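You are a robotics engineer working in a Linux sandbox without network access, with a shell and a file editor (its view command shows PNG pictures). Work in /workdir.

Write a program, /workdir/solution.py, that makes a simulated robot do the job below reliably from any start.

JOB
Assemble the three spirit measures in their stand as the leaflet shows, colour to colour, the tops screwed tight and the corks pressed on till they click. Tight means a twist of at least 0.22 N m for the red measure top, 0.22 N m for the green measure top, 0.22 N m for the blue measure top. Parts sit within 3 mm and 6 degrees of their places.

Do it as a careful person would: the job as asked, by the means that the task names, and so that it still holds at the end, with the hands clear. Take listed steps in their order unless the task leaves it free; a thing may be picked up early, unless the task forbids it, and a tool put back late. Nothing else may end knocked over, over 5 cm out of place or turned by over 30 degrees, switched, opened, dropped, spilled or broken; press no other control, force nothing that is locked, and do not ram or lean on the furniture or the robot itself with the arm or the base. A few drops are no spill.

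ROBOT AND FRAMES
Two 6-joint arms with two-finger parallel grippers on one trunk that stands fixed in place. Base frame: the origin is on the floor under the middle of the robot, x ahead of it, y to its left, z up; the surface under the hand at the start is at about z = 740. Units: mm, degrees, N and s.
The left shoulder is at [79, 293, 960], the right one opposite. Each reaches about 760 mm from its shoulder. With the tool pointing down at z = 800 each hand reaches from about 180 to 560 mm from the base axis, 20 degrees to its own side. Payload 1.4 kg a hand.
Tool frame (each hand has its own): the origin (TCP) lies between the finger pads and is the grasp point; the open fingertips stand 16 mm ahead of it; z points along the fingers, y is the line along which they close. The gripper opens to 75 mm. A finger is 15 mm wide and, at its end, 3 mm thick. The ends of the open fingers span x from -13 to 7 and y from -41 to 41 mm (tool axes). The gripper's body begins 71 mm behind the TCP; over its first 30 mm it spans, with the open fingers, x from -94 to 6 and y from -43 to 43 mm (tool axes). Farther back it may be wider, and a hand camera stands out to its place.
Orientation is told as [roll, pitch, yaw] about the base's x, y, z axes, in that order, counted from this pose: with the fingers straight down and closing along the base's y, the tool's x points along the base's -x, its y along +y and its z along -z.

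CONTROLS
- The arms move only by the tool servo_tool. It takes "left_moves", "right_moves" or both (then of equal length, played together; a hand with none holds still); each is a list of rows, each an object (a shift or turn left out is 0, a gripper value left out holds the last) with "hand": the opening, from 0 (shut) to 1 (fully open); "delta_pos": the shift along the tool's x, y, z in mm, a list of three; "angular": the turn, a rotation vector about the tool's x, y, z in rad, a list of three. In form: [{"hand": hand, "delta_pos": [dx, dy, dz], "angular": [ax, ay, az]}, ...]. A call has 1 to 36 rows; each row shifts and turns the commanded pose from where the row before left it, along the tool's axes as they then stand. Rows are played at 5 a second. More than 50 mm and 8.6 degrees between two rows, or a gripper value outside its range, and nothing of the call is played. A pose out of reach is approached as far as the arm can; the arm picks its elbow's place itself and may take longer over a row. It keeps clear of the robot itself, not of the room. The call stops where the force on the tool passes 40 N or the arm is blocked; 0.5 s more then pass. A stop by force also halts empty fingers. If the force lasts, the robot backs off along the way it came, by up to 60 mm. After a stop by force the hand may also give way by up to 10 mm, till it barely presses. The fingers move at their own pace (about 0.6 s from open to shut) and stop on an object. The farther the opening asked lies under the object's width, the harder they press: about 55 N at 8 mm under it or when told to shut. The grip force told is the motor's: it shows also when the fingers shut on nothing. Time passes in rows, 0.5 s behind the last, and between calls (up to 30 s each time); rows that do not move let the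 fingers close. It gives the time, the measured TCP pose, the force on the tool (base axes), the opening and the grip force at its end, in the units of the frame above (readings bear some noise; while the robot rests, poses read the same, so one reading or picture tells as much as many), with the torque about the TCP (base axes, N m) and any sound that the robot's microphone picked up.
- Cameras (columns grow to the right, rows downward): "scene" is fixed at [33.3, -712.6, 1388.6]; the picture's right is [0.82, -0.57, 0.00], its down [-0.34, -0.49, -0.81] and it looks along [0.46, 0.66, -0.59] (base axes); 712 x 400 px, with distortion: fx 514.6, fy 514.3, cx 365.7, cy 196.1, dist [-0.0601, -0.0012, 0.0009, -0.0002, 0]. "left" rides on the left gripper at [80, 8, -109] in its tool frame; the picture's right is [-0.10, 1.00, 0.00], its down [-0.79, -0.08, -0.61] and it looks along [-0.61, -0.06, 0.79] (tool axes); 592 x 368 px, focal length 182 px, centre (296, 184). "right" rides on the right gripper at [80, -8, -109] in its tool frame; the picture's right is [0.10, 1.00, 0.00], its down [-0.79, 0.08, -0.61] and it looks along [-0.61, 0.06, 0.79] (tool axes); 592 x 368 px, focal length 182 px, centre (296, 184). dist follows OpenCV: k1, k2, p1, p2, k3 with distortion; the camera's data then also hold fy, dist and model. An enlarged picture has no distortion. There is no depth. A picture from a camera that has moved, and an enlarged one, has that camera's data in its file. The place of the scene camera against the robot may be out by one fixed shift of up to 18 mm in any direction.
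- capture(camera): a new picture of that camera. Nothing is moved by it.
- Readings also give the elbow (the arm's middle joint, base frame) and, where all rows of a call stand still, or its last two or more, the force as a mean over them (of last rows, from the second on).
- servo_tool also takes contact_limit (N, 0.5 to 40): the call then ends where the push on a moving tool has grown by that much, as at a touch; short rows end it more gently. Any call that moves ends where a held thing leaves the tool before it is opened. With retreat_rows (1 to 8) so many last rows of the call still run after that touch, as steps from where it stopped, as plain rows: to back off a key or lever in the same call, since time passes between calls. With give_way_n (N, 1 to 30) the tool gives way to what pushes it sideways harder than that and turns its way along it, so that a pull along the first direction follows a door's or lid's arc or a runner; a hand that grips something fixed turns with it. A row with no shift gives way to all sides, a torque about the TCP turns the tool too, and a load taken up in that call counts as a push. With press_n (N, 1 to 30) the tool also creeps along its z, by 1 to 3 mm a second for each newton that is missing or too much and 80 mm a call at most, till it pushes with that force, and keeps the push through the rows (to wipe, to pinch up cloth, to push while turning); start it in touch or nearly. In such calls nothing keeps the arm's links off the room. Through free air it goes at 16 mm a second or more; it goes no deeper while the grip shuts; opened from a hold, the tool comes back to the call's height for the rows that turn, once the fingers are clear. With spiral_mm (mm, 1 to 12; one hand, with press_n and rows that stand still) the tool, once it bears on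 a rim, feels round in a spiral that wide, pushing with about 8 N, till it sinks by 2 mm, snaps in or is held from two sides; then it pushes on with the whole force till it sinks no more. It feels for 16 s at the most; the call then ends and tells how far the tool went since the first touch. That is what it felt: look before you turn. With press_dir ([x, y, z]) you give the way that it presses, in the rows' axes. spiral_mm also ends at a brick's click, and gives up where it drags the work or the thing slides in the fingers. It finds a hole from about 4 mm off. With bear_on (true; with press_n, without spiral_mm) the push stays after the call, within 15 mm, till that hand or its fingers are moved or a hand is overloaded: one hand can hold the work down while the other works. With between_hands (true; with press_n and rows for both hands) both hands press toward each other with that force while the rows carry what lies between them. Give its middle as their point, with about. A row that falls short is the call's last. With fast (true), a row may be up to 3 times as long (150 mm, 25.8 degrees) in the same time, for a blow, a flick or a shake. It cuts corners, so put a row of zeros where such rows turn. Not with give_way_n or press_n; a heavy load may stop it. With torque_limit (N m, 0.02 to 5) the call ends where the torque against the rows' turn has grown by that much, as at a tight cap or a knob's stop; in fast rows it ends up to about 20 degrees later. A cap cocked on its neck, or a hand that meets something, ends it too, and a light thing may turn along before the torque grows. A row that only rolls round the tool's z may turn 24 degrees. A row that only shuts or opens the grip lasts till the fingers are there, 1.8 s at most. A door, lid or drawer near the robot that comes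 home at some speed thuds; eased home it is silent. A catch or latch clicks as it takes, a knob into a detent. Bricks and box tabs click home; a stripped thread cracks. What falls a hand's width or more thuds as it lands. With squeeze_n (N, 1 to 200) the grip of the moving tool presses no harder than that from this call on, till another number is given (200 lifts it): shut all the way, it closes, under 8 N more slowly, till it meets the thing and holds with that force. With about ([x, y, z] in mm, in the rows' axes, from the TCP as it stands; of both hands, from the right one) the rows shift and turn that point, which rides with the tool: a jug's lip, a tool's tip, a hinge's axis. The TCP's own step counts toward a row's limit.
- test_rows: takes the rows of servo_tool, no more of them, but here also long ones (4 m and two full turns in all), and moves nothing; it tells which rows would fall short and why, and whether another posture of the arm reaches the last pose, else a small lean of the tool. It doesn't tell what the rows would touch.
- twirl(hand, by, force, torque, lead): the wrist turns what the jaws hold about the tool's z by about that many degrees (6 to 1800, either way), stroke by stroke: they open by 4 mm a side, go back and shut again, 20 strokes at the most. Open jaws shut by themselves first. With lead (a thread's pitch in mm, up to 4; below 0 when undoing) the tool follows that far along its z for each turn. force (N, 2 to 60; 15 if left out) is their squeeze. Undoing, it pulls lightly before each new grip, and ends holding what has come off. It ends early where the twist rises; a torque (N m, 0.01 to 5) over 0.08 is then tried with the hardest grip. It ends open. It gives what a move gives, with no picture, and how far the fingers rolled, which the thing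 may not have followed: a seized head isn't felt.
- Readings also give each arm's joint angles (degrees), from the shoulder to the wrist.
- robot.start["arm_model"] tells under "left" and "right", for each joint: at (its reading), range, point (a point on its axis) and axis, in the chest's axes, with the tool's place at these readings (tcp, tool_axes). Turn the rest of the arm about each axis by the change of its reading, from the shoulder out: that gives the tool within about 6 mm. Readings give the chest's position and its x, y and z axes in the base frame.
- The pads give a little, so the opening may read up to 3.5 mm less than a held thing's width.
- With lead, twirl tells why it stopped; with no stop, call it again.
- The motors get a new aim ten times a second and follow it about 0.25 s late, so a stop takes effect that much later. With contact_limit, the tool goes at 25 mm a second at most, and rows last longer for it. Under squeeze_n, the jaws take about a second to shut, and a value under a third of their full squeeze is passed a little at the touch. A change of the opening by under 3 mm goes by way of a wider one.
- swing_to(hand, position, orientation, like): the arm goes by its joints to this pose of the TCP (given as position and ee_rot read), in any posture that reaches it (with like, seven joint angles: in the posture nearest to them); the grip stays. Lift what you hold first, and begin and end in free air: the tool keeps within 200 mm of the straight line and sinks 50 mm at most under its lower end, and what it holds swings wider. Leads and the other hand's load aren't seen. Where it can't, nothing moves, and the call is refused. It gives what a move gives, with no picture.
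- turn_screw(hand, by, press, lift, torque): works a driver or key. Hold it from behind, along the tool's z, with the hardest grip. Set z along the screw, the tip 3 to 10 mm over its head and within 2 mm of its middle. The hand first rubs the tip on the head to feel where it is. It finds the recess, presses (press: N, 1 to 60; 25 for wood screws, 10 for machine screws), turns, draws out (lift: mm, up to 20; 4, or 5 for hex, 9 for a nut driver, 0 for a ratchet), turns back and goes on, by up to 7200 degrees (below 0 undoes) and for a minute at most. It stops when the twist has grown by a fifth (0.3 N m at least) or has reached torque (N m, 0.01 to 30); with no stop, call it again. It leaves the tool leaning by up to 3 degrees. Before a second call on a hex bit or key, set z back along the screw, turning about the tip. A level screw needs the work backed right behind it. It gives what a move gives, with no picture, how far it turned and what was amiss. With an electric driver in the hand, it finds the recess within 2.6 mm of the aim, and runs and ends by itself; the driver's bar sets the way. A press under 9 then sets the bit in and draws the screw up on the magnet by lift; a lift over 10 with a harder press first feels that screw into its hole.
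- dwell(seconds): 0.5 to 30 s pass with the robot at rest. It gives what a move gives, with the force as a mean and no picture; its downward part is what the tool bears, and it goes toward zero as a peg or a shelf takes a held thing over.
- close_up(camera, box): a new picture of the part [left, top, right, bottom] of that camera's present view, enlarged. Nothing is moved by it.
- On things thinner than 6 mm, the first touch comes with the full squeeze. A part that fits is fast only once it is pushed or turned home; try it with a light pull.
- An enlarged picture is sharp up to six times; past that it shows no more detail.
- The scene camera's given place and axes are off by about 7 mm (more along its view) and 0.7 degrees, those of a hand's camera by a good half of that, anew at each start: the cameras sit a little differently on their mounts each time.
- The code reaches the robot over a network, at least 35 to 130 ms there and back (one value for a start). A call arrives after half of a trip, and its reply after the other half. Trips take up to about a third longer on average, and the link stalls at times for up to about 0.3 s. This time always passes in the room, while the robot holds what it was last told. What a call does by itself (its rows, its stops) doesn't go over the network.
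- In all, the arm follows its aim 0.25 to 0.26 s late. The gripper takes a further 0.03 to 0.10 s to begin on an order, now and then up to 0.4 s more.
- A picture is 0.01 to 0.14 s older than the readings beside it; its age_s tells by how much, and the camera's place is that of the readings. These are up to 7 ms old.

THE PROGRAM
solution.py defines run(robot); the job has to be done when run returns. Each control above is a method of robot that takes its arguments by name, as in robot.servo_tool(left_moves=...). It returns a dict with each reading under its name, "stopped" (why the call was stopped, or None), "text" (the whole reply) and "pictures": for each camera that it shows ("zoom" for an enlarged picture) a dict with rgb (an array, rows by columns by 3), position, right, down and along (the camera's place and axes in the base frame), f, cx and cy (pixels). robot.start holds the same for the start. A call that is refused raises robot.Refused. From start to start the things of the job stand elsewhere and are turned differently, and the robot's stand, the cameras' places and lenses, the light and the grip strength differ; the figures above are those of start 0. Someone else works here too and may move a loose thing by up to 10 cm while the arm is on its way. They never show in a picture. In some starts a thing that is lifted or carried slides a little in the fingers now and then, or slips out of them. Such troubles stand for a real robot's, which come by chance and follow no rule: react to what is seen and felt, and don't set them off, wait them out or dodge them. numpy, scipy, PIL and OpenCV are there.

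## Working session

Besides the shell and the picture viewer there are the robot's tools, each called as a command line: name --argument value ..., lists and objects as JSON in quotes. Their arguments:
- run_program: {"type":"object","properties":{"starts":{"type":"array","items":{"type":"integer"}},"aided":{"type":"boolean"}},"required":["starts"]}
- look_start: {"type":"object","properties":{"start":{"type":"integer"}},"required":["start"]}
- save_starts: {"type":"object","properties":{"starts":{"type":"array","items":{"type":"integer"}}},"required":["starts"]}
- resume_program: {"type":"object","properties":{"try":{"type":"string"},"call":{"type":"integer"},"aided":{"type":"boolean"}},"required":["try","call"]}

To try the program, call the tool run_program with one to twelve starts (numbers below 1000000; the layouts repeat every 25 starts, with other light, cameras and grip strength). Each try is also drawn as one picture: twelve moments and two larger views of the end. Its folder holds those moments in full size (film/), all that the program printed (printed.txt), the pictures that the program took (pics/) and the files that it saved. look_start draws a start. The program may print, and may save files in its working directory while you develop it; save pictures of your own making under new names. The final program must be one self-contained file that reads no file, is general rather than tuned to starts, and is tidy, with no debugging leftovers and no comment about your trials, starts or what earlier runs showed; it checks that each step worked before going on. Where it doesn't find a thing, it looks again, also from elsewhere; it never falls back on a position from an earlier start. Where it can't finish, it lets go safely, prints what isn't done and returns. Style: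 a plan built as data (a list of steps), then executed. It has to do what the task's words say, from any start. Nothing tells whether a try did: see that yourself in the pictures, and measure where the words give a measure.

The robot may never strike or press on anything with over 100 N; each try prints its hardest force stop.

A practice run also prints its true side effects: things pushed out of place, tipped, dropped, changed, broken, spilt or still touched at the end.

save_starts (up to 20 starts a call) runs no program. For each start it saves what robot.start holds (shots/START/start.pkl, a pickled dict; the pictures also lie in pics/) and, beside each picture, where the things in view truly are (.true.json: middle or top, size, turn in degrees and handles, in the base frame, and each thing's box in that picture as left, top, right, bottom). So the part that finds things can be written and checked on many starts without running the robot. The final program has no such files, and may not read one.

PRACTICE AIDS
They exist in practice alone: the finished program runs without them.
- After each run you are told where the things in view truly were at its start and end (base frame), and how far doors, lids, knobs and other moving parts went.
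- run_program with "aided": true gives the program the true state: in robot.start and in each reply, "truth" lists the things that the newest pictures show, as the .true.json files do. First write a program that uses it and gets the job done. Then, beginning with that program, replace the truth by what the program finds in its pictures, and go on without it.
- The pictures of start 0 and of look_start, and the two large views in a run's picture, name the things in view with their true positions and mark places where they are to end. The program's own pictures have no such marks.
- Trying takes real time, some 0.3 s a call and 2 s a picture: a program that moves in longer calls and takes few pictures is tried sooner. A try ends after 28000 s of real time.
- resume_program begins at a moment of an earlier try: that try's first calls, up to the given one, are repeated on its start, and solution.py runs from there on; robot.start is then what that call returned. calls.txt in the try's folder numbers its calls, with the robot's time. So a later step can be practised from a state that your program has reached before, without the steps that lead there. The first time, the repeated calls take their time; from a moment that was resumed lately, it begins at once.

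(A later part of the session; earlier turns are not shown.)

```bash
cd /workdir; cat dev/d_arm.py dev/f_calib.py dev/g_survey.py
```

```text
# ---------------------------------------------------------------- one arm
OPEN = 75.0
PAD = np.array([0.0, 0.0, 8.0])             # the point of the tool that is brought onto a part's axis
LAG = np.radians([0.45, 1.0, 1.0, 0.9, 0.78, 0.8])           # friction: how far a joint stays behind its aim
PLAY = np.radians([0.16, 0.08, 0.04, 0.03, 0.13, 0.07])      # backlash between a link and its motor
FLEX = np.radians([0.0, 0.06, -0.15, 0.55, 0.0, 0.0])        # sag of a link for each N m of its own weight
LEAST_STEP = np.radians([0.06, 0.3, 0.35, 0.28, 0.2, 0.2])   # a joint that breaks loose goes this far at least
STEP_DOUBT = np.radians([0.07, 0.18, 0.25, 0.18, 0.12, 0.12])
STIFFNESS = np.array([80.0, 80.0, 80.0, 10.0, 10.0, 10.0])   # N m for each radian between a joint and its aim


def nominal_mount(side):
    s = SIGN[side]
    right, along = unit(np.array([0.0972 * s, 0.9953, 0.0])), np.array([-0.6087, 0.0594 * s, 0.791])
    along = unit(along - right * (along @ right))
    return Pose(np.c_[right, np.cross(along, right), along], [80.0, -8.0 * s, -109.6])


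def weight_torques(side, q):
    """What the arm's own weight puts on each joint, roughly, in N m."""
    points, axes, _, R = chain(side, q)
    links = [(1.2, (points[1] + points[2]) / 2, 2), (1.0, (points[2] + points[3]) / 2, 3), (0.4, points[3], 3),
             (0.4, points[4], 4), (0.7, points[4] + 70 * R[:, 2], 6)]
    torques = np.zeros(6)
    for mass, centre, joints in links:
        torques[:joints] += mass * 9.81e-3 * (np.cross(centre - points, -UP) * axes).sum(1)[:joints]
    return torques


def between(a, b, share):
    return Pose(rotvec(share * rotlog(b.R @ a.R.T)) @ a.R, a.t + share * (b.t - a.t))


def eased(n):
    """Shares of a move of about n rows that begins and ends gently."""
    if n <= 2:
        return np.arange(1, n + 1) / n
    return np.interp(np.arange(1, n + 3), [0, 1, n, n + 2], [0, 0.5 / n, 1 - 0.7 / n, 1])


class Friction:
    """Each joint stays behind its aim by a band; the band's middle and width are learnt from every free move."""

    def __init__(self, side):
        self.side = side
        self.band = np.tile([0.0, 1.0], (6, 1))
        self.doubt = np.tile(np.diag([np.radians(0.3), 0.3]) ** 2, (6, 1, 1))

    def size(self, q):
        return LAG * (1 + [0, 0.075, 0.02, 0, 0, 0] * np.abs(weight_torques(self.side, q)))

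    def lag(self, q, way):
        return self.band[:, 0] + way * self.band[:, 1] * self.size(q)

    def blur(self, degrees):
        self.doubt[:, 0, 0] += (LAG * degrees) ** 2

    def learn(self, q, aim, way):
        nearly_straight = ik(self.side, *fk(self.side, aim))[1] < 25
        noise = 1.3 * STEP_DOUBT * (1 + 2 * nearly_straight * np.array([0, 1, 1, 1, 0, 0]))
        surprise = np.clip(aim - q - self.lag(q, way), -LAG, LAG)
        self.blur(0.06)
        self.doubt[:, 1, 1] += 0.015 ** 2
        for j in np.flatnonzero(way):
            slope = np.array([1.0, way[j] * self.size(q)[j]])
            gain = self.doubt[j] @ slope / (slope @ self.doubt[j] @ slope + noise[j] ** 2)
            self.band[j] += gain * surprise[j]
            self.doubt[j] -= np.outer(gain, slope @ self.doubt[j])


class Arm:
    """An arm with its calibration. Moves are planned joint by joint, so that friction can be made up for."""

    def __init__(self, robot, side):
        self.robot, self.side = robot, side
        self.offset, self.mount, self.friction = np.zeros(6), nominal_mount(side), Friction(side)
        self.hand, self.heard = 1.0, []
        self.held, self.grasp, self.width = None, None, 0.0      # the part in the fingers, its pose in the tool's frame
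        self.links = read_joints(side, robot.start)
        self.take(robot.start)
        self.aim, self.adrift = self.q.copy(), True

    def take(self, reply):
        self.reply = reply
        self.q = read_joints(self.side, reply)
        self.links = np.clip(self.links, self.q - PLAY, self.q + PLAY)
        self.gap = reply[self.side + '_finger_gap']
        self.heard += [reply['heard']] if reply.get('heard') else []
        if reply.get('heard'): P('HEARD', reply['heard'], reply['clock']) #D

    def sag(self, q):
        return FLEX * weight_torques(self.side, q)

    def bent(self):
        """The links' angles, but for the joints' zero errors."""
        return self.links + self.sag(self.q)

    def tool(self):
        p, R = fk(self.side, self.bent() + self.offset)
        return Pose(R, p)

    def camera(self):
        return self.tool() * self.mount

    def joints(self, pose):
        q = ik(self.side, pose.t, pose.R)[0] - self.offset
        return q - self.sag(q)

    def pose_at(self, q):
        p, R = fk(self.side, q + self.sag(q) + self.offset)
        return Pose(R, p)

    def reaches(self, R, t, slack=5.0):
        return ik(self.side, t, R)[1] > slack

    def balls(self, gap=None):
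        """The hand and what it holds, as balls in the tool's frame."""
        balls = hand_points(self.side, self.gap if gap is None else gap)
        if self.held:
            own = self.held.balls()
            balls = np.vstack([balls, np.c_[self.grasp(own[:, :3]), own[:, 3]]])
        return balls

    def grips(self, width):
        return max(width - 6, 2.5) < self.gap < width + 3

    def twist(self):
        """The torque against a clockwise turn about the upright, with the joints' friction in it."""
        return self.reply[self.side + '_wrist_torque'][2]

    def play(self, aims, hands=None, **options):
        """Sends joint aims as rows. Returns why the robot stopped, or None."""
        rows, last = [], Pose(*fk(self.side, self.aim)[::-1])
        for aim, hand in zip(aims, hands or itertools.repeat(self.hand)):
            first, goal = last, Pose(*fk(self.side, aim)[::-1])
            pieces = int(max(np.linalg.norm(goal.t - last.t) / 48, np.linalg.norm(rotlog(last.R.T @ goal.R)) / 0.145)) + 1
            for i in range(pieces):
                pose = between(first, goal, (i + 1) / pieces)
                step = last.inv() * pose
                rows.append({'delta_pos': step.t.tolist(), 'angular': rotlog(step.R).tolist(), 'hand': hand})
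                last = pose
        for i in range(0, len(rows), 36):
            self.take(self.robot.servo_tool(**{self.side + '_moves': rows[i:i + 36]}, **options))
            if self.reply['stopped']:
                P('STOPPED', self.reply['stopped'], self.reply[self.side + '_contact_force']) #D
                self.aim, self.adrift = self.q.copy(), True
                self.friction.blur(0.6)
                return self.reply['stopped']
        self.aim = np.array(aims[-1])
        return None

    def strain(self, q, point, push):
        """How far the aims must lead for a downward push (N) on a point of the tool."""
        return -1e-3 * push * jacobian(self.side, q + self.offset, self.pose_at(q)(point))[2] / STIFFNESS

    def follow(self, path, rest=3, free=True, **options):
        """Takes the links along a path, each aim leading by the joint's friction and backlash."""
        path = np.vstack([self.links, path])
        ways, way = np.zeros_like(path), np.zeros(6)
        for k in range(len(path) - 1, 0, -1):
            change = path[k] - path[k - 1]
            way = np.where(np.abs(change) > 1e-5, np.sign(change), way)
            ways[k] = way
        ways[:, np.ptp(path, axis=0) < 0.4 * LEAST_STEP] = 0
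        ways[0] = 0.8 * ways[1]
        aims = [q + PLAY * way + self.friction.lag(q, way) for q, way in zip(path, ways)]
        run = np.abs(np.where(ways[1:] == ways[-1], np.diff(path, axis=0), 0).sum(0))
        way = np.where(run > np.radians(0.5), ways[-1], 0)
        self.links = np.where(way != 0, path[-1] - way, self.links)
        self.friction.blur(0.25 * np.sqrt(np.abs(path[-1] - path[0]).max()))
        stopped = self.play(aims + aims[-1:] * rest, **options)
        if free and rest and not stopped:
            LOG.append(('lag', self.side, self.q.copy(), self.aim.copy(), way.copy(), run, self.links - path[-1], self.friction.band.copy())) #D
            self.friction.learn(self.q, self.aim, way)
        return stopped

    def line(self, goal, speed=120.0, start=None):
        """Joint path for a straight move of the tool."""
        start = start or self.tool()
        length = max(np.linalg.norm(goal.t - start.t), 250 * np.linalg.norm(rotlog(goal.R @ start.R.T)))
        return [self.joints(between(start, goal, share)) for share in eased(int(5 * length / speed) + 1)]

    def move(self, goal, speed=120.0, **options):
        return self.follow(self.line(goal, speed), **options)

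    def swing(self, aim):
        """Goes by the joints to an aim in free air, which also tells exactly where the aim is."""
        p, R = fk(self.side, aim)
        M = R @ DOWN
        angles = np.degrees([np.arctan2(M[2, 1], M[2, 2]), -np.arcsin(M[2, 0]), np.arctan2(M[1, 0], M[0, 0])])
        try:
            self.take(self.robot.swing_to(hand=self.side, position=p.tolist(), orientation=angles.tolist()))
        except self.robot.Refused as refusal:
            P('SWING refused', refusal) #D
            return
        if self.adrift:
            self.friction.band[:, 0] = 0
        self.friction.blur(0.2)
        self.aim, self.adrift = (self.q.copy(), True) if self.reply['stopped'] else (aim, False)

    def relax(self):
        """Takes the strain off every joint where it stands."""
        return self.play([self.q + self.friction.lag(self.q, 0)] * 2)

    def step(self, change):
        """Moves some links by a little and leaves the others stuck where they are."""
        way = np.sign(change)
        goal = self.links + change + PLAY * way
        aim = goal + self.friction.lag(goal, way)
        loose = np.where(np.abs(change) < 1.3 * LEAST_STEP, 0.4 * LEAST_STEP * way, 0)
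        was = self.links.copy() #D
        if not self.play([aim + loose, aim, aim]):
            self.friction.learn(self.q, self.aim, way)
        LOG.append(('step', self.side, change, self.links - was, aim - self.q, self.friction.band.copy())) #D

    def trim(self, shift, turn, at, slack, slant):
        """A small correction of the point at, made by the few joints that can make it best. False if none would help."""
        weights = np.diag(1 / np.array([slack[0], slack[0], slack[1], *np.radians([slack[2], slack[2], slack[3]])]))
        weights[:2, 2] = -np.asarray(slant) / slack[0]
        J, want = weights @ jacobian(self.side, self.q + self.offset, at), weights @ np.r_[shift, turn]
        best, least = None, want @ want
        for mask in range(1, 64):
            used = [j for j in range(6) if mask >> j & 1]
            change = np.zeros(6)
            A = J[:, used]
            change[used] = np.linalg.solve(A.T @ A + 300 * np.eye(len(used)), A.T @ want)
            change[used] = np.sign(change[used]) * np.maximum(np.abs(change[used]), LEAST_STEP[used])
            cost = ((J @ change - want) ** 2).sum() + 0.25 * ((A * STEP_DOUBT[used]) ** 2).sum()
            if cost < least:
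                best, least = change, cost
        if best is not None:
            self.step(best)
        return best is not None

    def settle(self, goal, at=None, slack=(0.5, 1.0, 0.8, 1.5), tries=4, slant=(0, 0), floor=0.0):
        """Trims the tool to a pose near by, going by the joints' readings; stops if the point at sinks below floor.

        slack weighs what is left at the point at: level and upright shift (mm), tilt and turn (degrees).
        """
        at = goal.t if at is None else at
        for _ in range(tries):
            now = self.tool()
            point = now(goal.inv()(at))
            self.trims = getattr(self, 'trims', 0) + 1 #D
            if point[2] < floor or not self.trim(at - point, rotlog(goal.R @ now.R.T), point, slack, slant):
                break

    def slant(self, point):
        """How far a point goes sideways for each millimetre that the shoulder alone raises it."""
        way = jacobian(self.side, self.q + self.offset, point)[:3, 1]
        return way[:2] / way[2]

    def dip(self, depth, point):
        """Lowers a point by the shoulder alone, so that no other joint slips on the way."""
        angle = -depth / jacobian(self.side, self.q + self.offset, point)[2, 1]
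        shares = np.linspace(0, 1, int(abs(depth) / 2.5) + 2)[1:]
        return self.follow([self.links + np.eye(6)[1] * angle * share for share in shares], 2, False)

    def wait(self, rows):
        return self.play([self.aim] * rows)

    def grip(self, gap, **options):
        """Opens or shuts the fingers where the arm stands; without strain, so that no joint breaks loose meanwhile."""
        before, self.hand = self.hand, float(np.clip(gap / OPEN, 0, 1))
        return self.play([self.q + self.friction.lag(self.q, 0)] * 4, [before] * 2 + [self.hand] * 2, **options)

    def look(self, points=None, margin=3.0):
        """A picture of the hand's camera, enlarged to the given points."""
        wide = View(np.zeros((368, 592, 3), np.uint8), self.camera(), 181.5, 296, 184)
        if points is not None:
            u = wide.project(points)
            lo, hi = np.clip(u.min(0) - margin, 0, wide.size), np.clip(u.max(0) + margin, 0, wide.size)
            half = np.maximum((hi - lo) / 2, wide.size / 12.2)
            middle = np.clip((lo + hi) / 2, half, wide.size - half)
        if points is None or (half / wide.size).max() > 0.42:
            shot = self.robot.capture(camera=self.side)['pictures'][self.side]
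        else:
            box = np.rint(np.r_[middle - half, middle + half]).astype(int).tolist()
            shot = self.robot.close_up(camera=self.side, box=box)['pictures']['zoom']
        return View(shot['rgb'], wide.pose, shot['f'], shot['cx'], shot['cy'], [(hand_shape(self.gap)[1], self.tool())])


# ---------------------------------------------------------------- calibration against the stand
class Calibration:
    """Joint zeros and camera mounts of both arms, and the stand's pose, from sightings of the stand."""

    def __init__(self, arms):
        self.arms, self.sightings, self.seen_mounts = arms, [], {}
        self.x = np.zeros(28)
        self.stand = None

    def unpack(self, x, side):
        own = x[4:16] if side == 'left' else x[16:28]
        mount = nominal_mount(side).nudged(own[6:9], np.radians(own[9:12]))
        return Pose(rot(2, np.radians(x[3])), x[:3] + [550, 0, 740]), np.radians(own[:6]), mount

    def add(self, arm, view, fit):
        floor = np.diag(np.r_[[0.7] * 3, np.radians([0.12] * 3)] ** 2)
        whiten = np.linalg.cholesky(np.linalg.inv(9 * fit.covariance + floor)).T
        self.sightings.append((arm.side, arm.bent(), view.pose.inv() * fit.pose, whiten))
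        self.solve()

    def add_fingers(self, arm):
        """Where the hand's camera sees the point between the fingertips tells where the camera sits."""
        tool, tips = arm.tool(), np.array([0.0, 0.0, 10.0])
        view = arm.look(tool(block(10, arm.gap / 2 + 10, -22, 20)))
        view.screens = []
        fit = locate(view, hand_shape(arm.gap)[0], tool, [7, 7, 7, 0.3, 0.3, 0.3], 14)
        P('fingers', fit.support, fit.pose.t - tool.t) #D
        if fit.support > 0.45:
            self.seen_mounts[arm.side] = view.pose.inv()(fit.pose(tips)), tips
            self.solve()

    def misfits(self, x):
        out = [x[:4] / [300, 500, 5, 15]] + [own / ([2.0] * 6 + [5.0] * 3 + [0.35] * 3) for own in (x[4:16], x[16:28])]
        parts = {side: self.unpack(x, side) for side in self.arms}
        for side, place in self.seen_mounts.items():
            out.append((parts[side][2](place[0]) - place[1]) / 0.3)
        for side, q, seen, whiten in self.sightings:
            stand, offset, mount = parts[side]
            p, R = fk(side, q + offset)
            found = Pose(R, p) * mount * seen
            out.append(whiten @ np.r_[found.t - stand.t, rotlog(found.R @ stand.R.T)])
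        return np.concatenate(out)

    def solve(self):
        self.x = least_squares(self.misfits, self.x, loss='soft_l1', f_scale=2.0, max_nfev=25, ftol=1e-4).x
        for side, arm in self.arms.items():
            stand, arm.offset, arm.mount = self.unpack(self.x, side)
        self.stand = stand if self.sightings else None


def parking(side):
    heading = -45.0 * SIGN[side]
    return Pose(tool_rot(heading, 12), shoulder(side) + rot(2, np.radians(heading)) @ [270, 0, 30])


def see_stand(arm, expected, margin):
    """Fits the stand, starting from where it is expected and, failing that, from where its labels are seen."""
    view, fits = arm.look(expected(STAND_BLOCK), margin), []
    for guess in (expected, (find_labels(view, TABLE) or [None])[0]):
        if guess and not any(fit.support > 0.6 for fit in fits):
            turned = [guess.nudged(turn=view.pose.axis * np.radians(k)) for k in (0, -2, 2, -4, 4)]
            rough = locate(view, STAND_OUTLINE, guess, [25] * 3 + [4] * 3, 25, turned)
            fits.append(refine([view], STAND, rough.pose, guess, [30] * 3 + [6] * 3))
    return view, best_fit(fits)


# ---------------------------------------------------------------- finding things on the table
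ON_TABLE = (25, 25, 1.5, 0.7, 0.7, 6)      # spread of a thing that rests on the table
FALLEN_ANYHOW = (25, 25, 5, 7, 7, 9)
CELL = 56.0
LEAST_SUPPORT = {'body': 0.42, 'spool': 0.5, 'glass': 0.36, 'top': 0.45, 'cork': 0.45}


def find_leaflet(view):
    poses = [Pose(rot(2, np.radians(yaw)), [x, y, TABLE + 2])
             for x in range(660, 780, 28) for y in range(-280, 220, 60) for yaw in range(-12, 13, 4)]
    fits = [refine([view], LEAFLET, pose, pose, (25, 25, 1.5, 0.5, 1, 5), (4, 3, 2, 2))
            for _, pose in search(view, LEAFLET, poses, 40, ON_TABLE, 8)]
    fits = [fit for fit in fits if fit.support > 0.4]
    return max(fits, key=lambda fit: fit.support * fit.count).pose if fits else None


def turn_foot(view, part, pose):
    """The body's pose, turned about its rod till the foot's edges fit."""
    foot = Shape(part.shape.cones, lines=part.shape.lines, hulls=part.shape.hulls, sides=[])
    level = view
    while level.scale(pose.t) > 2.5:
        level = level.halved()
    poses = [pose * Pose(rot(2, angle)) for angle in np.radians(np.arange(-90, 90, 3))]
    scores = []
    for option in poses:
        _, u, normals, _ = level.edges(foot, option, 2.0)
        scores.append((sample(level.field(1.0), u) * doubled(normals)).sum())
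    return poses[int(np.argmax(scores))]


def busy_cells(view, area):
    """Middles of the table's cells within the area where the picture shows sharp edges."""
    gx, gy = view.slopes(1.0)
    sharp = np.argwhere((gx ** 2 + gy ** 2).sum(-1)[::2, ::2] > 36)[:, ::-1] * 2
    spots = view.on_level(sharp, TABLE + 15)
    spots = spots[~view.hidden(spots)][:, :2]
    counts = np.ceil((area[1] - area[0]) / CELL).astype(int)
    middles = np.array(list(itertools.product(*(lo + (np.arange(n) + 0.5) * (hi - lo) / n for lo, hi, n in zip(*area, counts)))))
    return [middle for middle in middles if (np.abs(spots - middle) < 0.5 * CELL + 12).all(1).sum() > 10]


def sightings(view, part, cells, stances):
    """Fits of the part in the cells; stances are its possible poses over a point on the table."""
    shape = part_shape(part.kind, part.shape.colour, foot=False)
    starts = []
    for x, y in cells:
        poses = [stance.nudged([x, y, TABLE]) for stance in stances]
        starts += [pair for pair in search(view, shape, poses, 0.6 * CELL, ON_TABLE, 2 + len(poses) // 8) if pair[0] > 0.2]
    fits = [locate(view, shape, pose, ON_TABLE, 4, keep=1)
            for _, pose in sorted(starts, key=lambda pair: -pair[0])[:8 + len(stances) // 3]]
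    distinct = []
    for fit in sorted(fits, key=lambda fit: -fit.support * fit.count ** 0.4):
        if all(np.linalg.norm(fit.pose.t - other.pose.t) > 8 for other in distinct):
            distinct.append(fit)
    return distinct[:8]


def seen_colour(view, shape, pose):
    """The colour that the picture shows on the coloured side of the shape's bands."""
    _, u, normals, which = view.edges(shape, pose, 2.0)
    banded = shape.ways[which] != 0
    u, step = u[banded], normals[banded] * max(0.9 * view.scale(pose.t), 1.3)
    change = (np.sqrt(sample(view.rgb, u + step) + 6.0) - np.sqrt(sample(view.rgb, u - step) + 6.0)).sum(0)
    return max(COLOURS, key=lambda colour: change @ TINT[colour]) if len(u) > 3 else None


def coloured_cells(view, cells, colour):
    spots = view.on_level(np.argwhere(colour_masks(view.rgb)[colour])[:, ::-1], TABLE + 15)[:, :2]
    return [middle for middle in cells if (np.abs(spots - middle) < CELL).all(1).sum() > 6]


def tiles(area):
    """The area cut into pieces that fit a picture, in an order that keeps the way short."""
    area = np.clip(area, *WORK_AREA)
    nx, ny = np.ceil((area[1] - area[0]) / [225, 225]).astype(int)
    xs, ys = np.linspace(area[0, 0], area[1, 0], nx + 1), np.linspace(area[0, 1], area[1, 1], ny + 1)
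    pieces = [np.array([[xs[i], ys[j]], [xs[i + 1], ys[j + 1]]]) for i in range(nx) for j in range(ny)[::1 - 2 * (i % 2)]]
    return sorted(pieces, key=lambda piece: piece[:, 1].mean() < 0)
```

```bash
cd /workdir; cat dev/i_job.py dev/j_work.py
```

```text
# ---------------------------------------------------------------- looking and moving about
class Crew:
    """Both arms in the room: how they get about, and what they find out by looking."""

    def __init__(self, robot):
        self.robot, self.room = robot, Room()
        self.arms = {side: Arm(robot, side) for side in SIGN}
        self.active = None

    def nearer(self, point):
        return self.arms['left' if point[1] > 0 else 'right']

    def other(self, arm):
        return self.arms['left' if arm.side == 'right' else 'right']

    def go(self, arm, goal, gap=None):
        """Takes the arm to a pose through free air, the other arm having made way; opens the fingers to gap."""
        if self.active not in (None, arm):
            idle, self.active = self.active, None
            self.go(idle, parking(idle.side))
        self.active = arm
        if gap:
            arm.grip(gap)
        path = route(arm, goal, self.room.obstacles())
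        if path is None:
            raise Stuck('there is no free way for the arm')
        stopped = arm.follow(path)
        if stopped:
            raise Stuck(f'the arm was stopped ({stopped})')
        if arm.adrift:
            arm.swing(arm.joints(goal))

    def shift(self, arm, goal, speed, **options):
        """Moves the tool in a straight line."""
        if goal is None or not arm.reaches(goal.R, goal.t, -1):
            raise Stuck('the place is out of reach')
        stopped = arm.move(goal, speed, **options)
        if stopped:
            raise Stuck(f'the arm was stopped ({stopped})')

    def look(self, arm, points, without=(), margin=3.0):
        view = arm.look(points, margin)
        view.screens += self.room.screens(without)
        if arm.held and arm.held not in without and arm.held.kind != 'glass':
            view.screens.append((arm.held.shape, arm.tool() * arm.grasp))
        return view

    def watch(self, arm, points, distances, shun=(), leans=(2, 14, 27, 40)):
        """Brings the hand's camera to where it shows the points, away from the places to shun."""
        poses = vantages(arm, points.mean(0), self.room.obstacles(), distances, leans, above=(15, 25, 35))
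        hand, best, least = hand_shape(arm.gap)[1], None, np.inf
        for pose in [arm.tool()] + poses:
            view = View(np.zeros((368, 592, 3), np.uint8), pose * arm.mount, 181.5, 296, 184, [(hand, pose)])
            unseen = 1 - np.mean(view.inside(view.project(points), 12) & ~view.hidden(points))
            sight, q = points.mean(0) - view.pose.t, arm.joints(pose)
            cost = 12 * unseen + 0.25 * np.abs(q - arm.q).max() + 3 * max(np.linalg.norm(sight) / max(distances) - 1, 0)
            cost += 4 * max(unit(sight)[2] + 0.72, 0) + 3 * max(0.8 - unit(sight) @ view.pose.axis, 0)
            cost += sum(2 * max(1 - np.linalg.norm(view.pose.t - eye) / 160, 0) for eye in shun)
            if cost < least:
                best, least = pose, cost
        if np.linalg.norm(best.t - arm.tool().t) > 1 or self.active is not arm:
            self.go(arm, best)

    def calibrate(self):
        """Finds the stand, and measures against it how each arm and its camera are really set."""
        calibration = Calibration(self.arms)
        for arm in self.arms.values():
            arm.swing(arm.joints(parking(arm.side)))
        for arm in self.arms.values():
            stand, eyes = calibration.stand, []
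            while len(eyes) < 6 and not stand:
                middle = np.array([545.0, 0.0, TABLE])
                self.watch(arm, middle + block(60, 190, 0, 1), (360, 420), eyes)
                eyes.append(arm.camera().t)
                stand, self.room.labels = find_labels(arm.look(middle + block(90, 300, 0, 1)), TABLE) or (None, None)
            if not stand:
                raise Stuck('the stand was not found')
            poses = vantages(arm, stand.t, self.room.obstacles(), (240, 290, 340, 400), (2, 14, 27, 40, 50))
            angles, visited, good = np.array([arm.joints(pose) for pose in poses]), [], 0
            while len(visited) < 12 and (good < 6 or arm.side not in calibration.seen_mounts):
                apart = [np.linalg.norm(angles - angles[i], axis=1) for i in visited]
                visited.append(int(np.argmax(np.min(apart, 0) if visited else [pose.t[2] for pose in poses])))
                self.go(arm, poses[visited[-1]])
                if arm.side not in calibration.seen_mounts:
                    calibration.add_fingers(arm)
                view, fit = see_stand(arm, calibration.stand or stand, 8 if good else 22)
                P('  stand sup %.2f' % fit.support, fit.pose.t - (calibration.stand or stand).t) #D
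                if fit.support > 0.55:
                    calibration.add(arm, view, fit)
                    good += 1
            if good < 3:
                raise Stuck('the stand was not seen clearly')
        self.room.stand = calibration.stand
        P('cal', calibration.x[:4], calibration.x[4:16], calibration.x[16:], arm.reply['clock']) #D
        LOG.append(('cal', [(a, b, c.R, c.t, d) for a, b, c, d in calibration.sightings], calibration.seen_mounts, calibration.x)) #D

    def find_leaflet(self):
        for arm in (self.active, self.other(self.active)):
            points = np.array([760.0, self.room.stand.t[1], TABLE]) + block(60, 240, 0, 250)
            self.watch(arm, points, (430, 500, 560), leans=(40, 52, 64))
            self.room.leaflet = find_leaflet(self.look(arm, points + block(30, 90, 0, 0)))
            P('leaflet', self.room.leaflet and (self.room.leaflet.t, rotlog(self.room.leaflet.R))) #D
            if self.room.leaflet:
                return

    def vacant(self, pose, part):
        """Whether a part could lie here, given the other things."""
        middle = pose(UP * part.height / 2)
        others = [other for other in self.room.placed([part]) if other.place == 'table']
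        return all(np.linalg.norm((other.pose(UP * other.height / 2) - middle)[:2]) > 20 for other in others)

    def scan(self, arm, area, wanted, fallen):
        """Looks for the wanted parts in an area of the table, and confirms each find in a closer picture."""
        middle, half = area.mean(0), (area[1] - area[0]) / 2
        view = self.look(arm, np.r_[middle, TABLE] + block(*half + 20, 0, 60), wanted)
        cells, found = busy_cells(view, area), []
        if fallen: LOG.append(('area', [(p.kind, p.colour) for p in wanted], pack(view), area, arm.gap, arm.tool().R, arm.tool().t, arm.reply['clock'])) #D
        for part in {part.shape.colour and part or part.kind: part for part in wanted}.values():
            where = cells if part.kind in ('spool', 'glass') else coloured_cells(view, cells, part.colour)
            for fit in sightings(view, part, where, part.stances() if fallen else [Pose()]):
                if fit.support > (0.45 if part.kind == 'spool' else 0.28):
                    found.append((fit.support * fit.count ** 0.4, part, fit.pose))
        for _, like, pose in sorted(found, key=lambda find: -find[0]):
            part = next((p for p in wanted if p.place == 'unknown' and (p is like or p.kind == like.kind == 'spool')), None)
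            if part and self.vacant(pose, part) and seen_colour(view, part.shape, pose) in (part.shape.colour, None):
                close = self.look(arm, pose(part.block()), [part], 5)
                if part.kind == 'body' and pose.axis[2] > 0.9:
                    pose = turn_foot(close, part, pose)
                fit = locate(close, part.shape, pose, FALLEN_ANYHOW if fallen else ON_TABLE, 6)
                P('  scan', part, fit.pose.t, 'sup %.2f' % fit.support, fit.count, seen_colour(close, part.shape, fit.pose), fit.pose.axis) #D
                if fallen: LOG.append(('see', part.kind, part.colour, 'scan', pack(close), fit.pose.R, fit.pose.t, pose.R, pose.t, arm.gap, arm.tool().R, arm.tool().t, arm.side, arm.bent(), fit.support, arm.reply['clock'])) #D
                if fit.support > LEAST_SUPPORT[part.kind] and seen_colour(close, part.shape, fit.pose) == part.shape.colour:
                    part.pose, part.place, part.staged = fit.pose, 'table', False
                else: LOG.append(('scan', str(part), pack(close), fit.pose.R, fit.pose.t)) #D

    def search(self, parts, area=WORK_AREA, rounds=3, fallen=False):
        """Looks over an area for parts whose place is unknown, from other sides with each round."""
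        eyes = {}
        for turn in range(rounds):
            for k, piece in enumerate(tiles(area)):
                wanted = [part for part in parts if part.place == 'unknown']
                if not wanted:
                    return
                middle = np.r_[piece.mean(0), TABLE]
                arm = self.nearer(middle)
                arm = self.other(arm) if turn == 1 and abs(middle[1]) < 150 else arm
                self.watch(arm, middle + block(*(piece[1] - piece[0]) / 2, 0, 40), (330, 400, 470), eyes.get(k, ()))
                eyes.setdefault(k, []).append(arm.camera().t)
                self.scan(arm, piece, wanted, fallen)

    def survey(self):
        self.calibrate()
        self.find_leaflet()
        self.search(list(self.room.parts.values()))
        self.room.surveyed = True


# ---------------------------------------------------------------- taking parts up and setting them down
SQUEEZE = {'body': 45.0, 'spool': 35.0, 'glass': 25.0, 'top': 35.0, 'cork': 30.0}
SEEN = 0.33      # the least support of a fit close by


def angle_between(a, b):
    return np.degrees(np.arccos(np.clip(a @ b, -1, 1)))


class Handler(Crew):
    """Finds, takes, carries and sets down single parts."""

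    def __init__(self, robot):
        super().__init__(robot)
        self.planner = Planner(self.arms, self.room)

    def see(self, arm, part, expected, spread, reach, spans=((0, np.inf),)):
        """Fits a part near its expected pose, with one enlarged picture for each stretch of it."""
        views = [self.look(arm, expected(part.block(*span)), [part], 4 + 0.6 * reach) for span in spans]
        fit = locate(views[0], part.shape, expected, spread, reach)
        if part.kind == 'body' and part.place != 'stand' and fit.support > 0.25:
            other = turn_foot(views[0], part, fit.pose)
            if angle_between(other.R[:, 0], fit.pose.R[:, 0]) > 4:
                fit = best_fit([fit, refine(views[:1], part.shape, other, other, spread)])
        if len(views) > 1:
            fit = refine(views, part.shape, fit.pose, expected, spread, (4, 2, 1.5, 1.5))
        P('   see', part, 'sup %.2f' % fit.support, fit.count, fit.pose.t - expected.t, np.degrees(rotlog(fit.pose.R @ expected.R.T))) #D
        LOG.append(('see', part.kind, part.colour, part.place, pack(views[0]), fit.pose.R, fit.pose.t, expected.R, expected.t, arm.gap, arm.tool().R, arm.tool().t, arm.side, arm.bent(), fit.support, arm.reply['clock'])) #D
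        return fit

    def lose(self, part, why):
        """Forgets where a part is, but for the place where it was last."""
        for arm in self.arms.values():
            if arm.held is part:
                arm.held, part.pose = None, arm.tool() * arm.grasp
        part.place = 'unknown'
        raise Stuck(f'the {part} {why}')

    def see_held(self, arm):
        """Checks that the part is still in the fingers, and measures how it sits there. Gives its pose."""
        part, tool = arm.held, arm.tool()
        if arm.gap < 2.5:
            self.lose(part, 'has slipped out of the fingers')
        expected, spans = tool * arm.grasp, [(0, BOSS + 5 if part.kind == 'body' else np.inf)]
        fit = self.see(arm, part, expected, (3, 3, 3, 2, 2, 3), 5, spans)
        if fit.support < 0.45:
            view = self.look(arm, expected(part.block(*spans[0])), [part], 30)
            swung = [expected.nudged(turn=tool.R[:, 1] * np.radians(k), about=tool(PAD)) for k in range(-42, 43, 6)]
            rough = locate(view, part.shape, expected, (12, 12, 12, 4, 4, 4), 20, swung)
            fit = best_fit([fit, self.see(arm, part, rough.pose, (4, 4, 4, 4, 4, 4), 5, spans)])
        if fit.support < 0.4:
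            raise Stuck(f'the {part} is not seen in the fingers')
        moved = (tool * arm.grasp).inv() * fit.pose #D
        if np.linalg.norm(moved.t) > 2.5 or angle_between(moved.axis, UP) > 3: P('  SLID', part, moved.t, np.degrees(rotlog(moved.R)), arm.reply['clock']) #D
        arm.grasp = tool.inv() * fit.pose
        return fit.pose

    def find(self, part):
        """Looks for a part, standing or fallen, round the place where it was last; then on the whole table."""
        for reach in (112, 225) if part.pose else ():
            self.search([part], part.pose.t[:2] + [[-reach], [reach]], 2 if reach < 200 else 1, True)
        self.search([part], WORK_AREA, 2, True)
        if part.place == 'unknown':
            raise Stuck(f'the {part} was not found')

    def pick(self, move):
        arm, part = move.arm, move.part
        P('PICK', part, arm.side, 'merit %.1f' % move.merit, part.pose.t, 'lean %.0f' % np.degrees(np.arccos(-move.hold.pose.axis[2])), 'staging' if move.target else '', arm.reply['clock']) #D
        goal, lift = part.pose * move.hold.pose, self.planner.rise(part, part.pose)
        tilts = 0.7 if part.pose.axis[2] > 0.999 else 4
        part.failed.append(goal)
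        self.go(arm, goal.nudged(UP * lift), move.hold.width + 22)
        for height in (10, 0, 0, 0):
            fit = self.see(arm, part, part.pose, (6, 6, 3, tilts, tilts, 5), 12 if height else 5)
            if fit.support < (LEAST_SUPPORT[part.kind] if height else SEEN):
                self.lose(part, 'is not seen where it was')
            turn = np.degrees(np.linalg.norm(rotlog(fit.pose.R @ part.pose.R.T)))
            pad = move.hold.pose(PAD)
            goal, part.pose = goal.nudged(fit.pose(pad) - part.pose(pad)), fit.pose
            if turn > 10:
                raise Stuck(f'the {part} has been turned')
            off = np.linalg.norm(goal.t - arm.tool().t)
            P('  off', goal.t - arm.tool().t) #D
            if height or off > 5:
                self.shift(arm, goal.nudged(UP * height), 70)
            elif off > 1.8:
                arm.settle(goal, slack=(1.0, 0.8, 1.0, 2.0), tries=3)
            if not height and max(off - 1.5, np.linalg.norm(goal.t - arm.tool().t)) < 2.2:
                break
        arm.grip(0, squeeze_n=SQUEEZE[part.kind])
        arm.wait(4)
        P('  gripped', arm.gap, arm.reply[arm.side + '_grasp_force'], goal.t - arm.tool().t) #D
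        if not arm.grips(move.hold.width):
            arm.grip(move.hold.width + 22)
            raise Stuck(f'the fingers missed the {part}')
        grasp = arm.tool().inv() * part.pose
        middle = grasp(UP * move.hold.pose(PAD)[2])
        square = np.cross([0, 1, 0], grasp.axis) * np.arcsin(grasp.axis[1]) / np.hypot(grasp.axis[0], grasp.axis[2])
        arm.grasp = grasp.nudged([0, -middle[1], 0], square, middle)
        arm.held, arm.width, part.place = part, move.hold.width, 'hand'
        part.failed.pop()
        self.shift(arm, arm.tool().nudged(UP * (lift if lift > 80 else 30)), 60)
        self.see_held(arm)

    def tool_for(self, arm, place, like):
        """The tool's pose that has the held part at this place, a round part turned to keep the tool like the given one."""
        turn = (place.inv() * like * arm.grasp).R
        angle = np.arctan2(turn[1, 0] - turn[0, 1], turn[0, 0] + turn[1, 1])
        angle = np.round(angle / np.pi) * np.pi if arm.held.kind == 'body' else angle
        return place * Pose(rot(2, angle)) * arm.grasp.inv()

    def let_go(self, arm, place):
        part = arm.held
        part.pose = arm.tool() * arm.grasp
        arm.grip(arm.gap + 16)
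        arm.wait(2)
        arm.held, part.place = None, place

    def withdraw(self, arm, part):
        """Lifts the hand straight up, clear of a part."""
        self.shift(arm, raised(arm, arm.tool(), arm.tool().t[2] + self.planner.rise(part, part.pose) - 10), 70)

    def set_down(self, arm):
        """Leaves the held part on a free spot of the table."""
        part, target = arm.held, self.planner.putting_down(arm)
        P('SET DOWN', part, target.t, target.axis, arm.reply['clock']) #D
        goal = target * arm.grasp.inv()
        self.go(arm, goal.nudged(UP * HOVER))
        if angle_between(self.see_held(arm).axis, target.axis) > 7:
            raise Stuck(f'the {part} has swung in the fingers')
        goal = goal.nudged(UP * (TABLE - part.lowest(goal * arm.grasp)))
        self.shift(arm, goal.nudged(UP * 4), 30)
        arm.settle(goal.nudged(UP * 3), target.t, (3.0, 1.5, 1.0, 6.0), 3)
        now = arm.tool() * arm.grasp
        arm.dip(part.lowest(now) - TABLE + 5, now.t)
        P('  down', (arm.tool() * arm.grasp).t - target.t) #D
        self.let_go(arm, 'table')
        if target.axis[2] > 0.7:
            lowest = part.pose(-unit(part.pose.R[2] * [1, 1, 0] + 1e-9) * min(part.radius, 21))
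            part.pose = part.pose.nudged(turn=rotlog(upright(part.pose).R @ part.pose.R.T), about=lowest)
        fit = self.see(arm, part, part.pose, (4, 4, 3, 0.7, 0.7, 5) if target.axis[2] > 0.7 else FALLEN_ANYHOW, 8)
        part.pose, part.staged = fit.pose, True
        self.withdraw(arm, part)
        if fit.support < LEAST_SUPPORT[part.kind]:
            self.lose(part, 'is not seen where it was set down')

    def stage(self, move):
        self.pick(move)
        self.set_down(move.arm)

    def make_room(self):
        """Fetches the parts that the growing measures would shut in."""
        parts = list(self.room.parts.values())
        for i, part in enumerate(parts):
            if part.place == 'unknown':
                self.find(part)
            later = self.planner.taking_merit(part, finished=True, without=parts[:i])
            if later < 3 and self.planner.taking_merit(part, without=parts[:i]) > later + 1:
                self.stage(self.planner.next_move(part, staged=True))

    def fetch(self, part):
        """Gets a part into a hand, held so that it can go into its measure. Gives that arm."""
        for _ in range(6):
            arm = self.active
            if arm.held is part and self.planner.fitting_pose(arm):
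                return arm
            if arm.held:
                self.set_down(arm)
            if part.place == 'unknown':
                self.find(part)
            move = self.planner.next_move(part)
            self.stage(move) if move.target else self.pick(move)
        raise Stuck(f'no good grip on the {part} was found')
```

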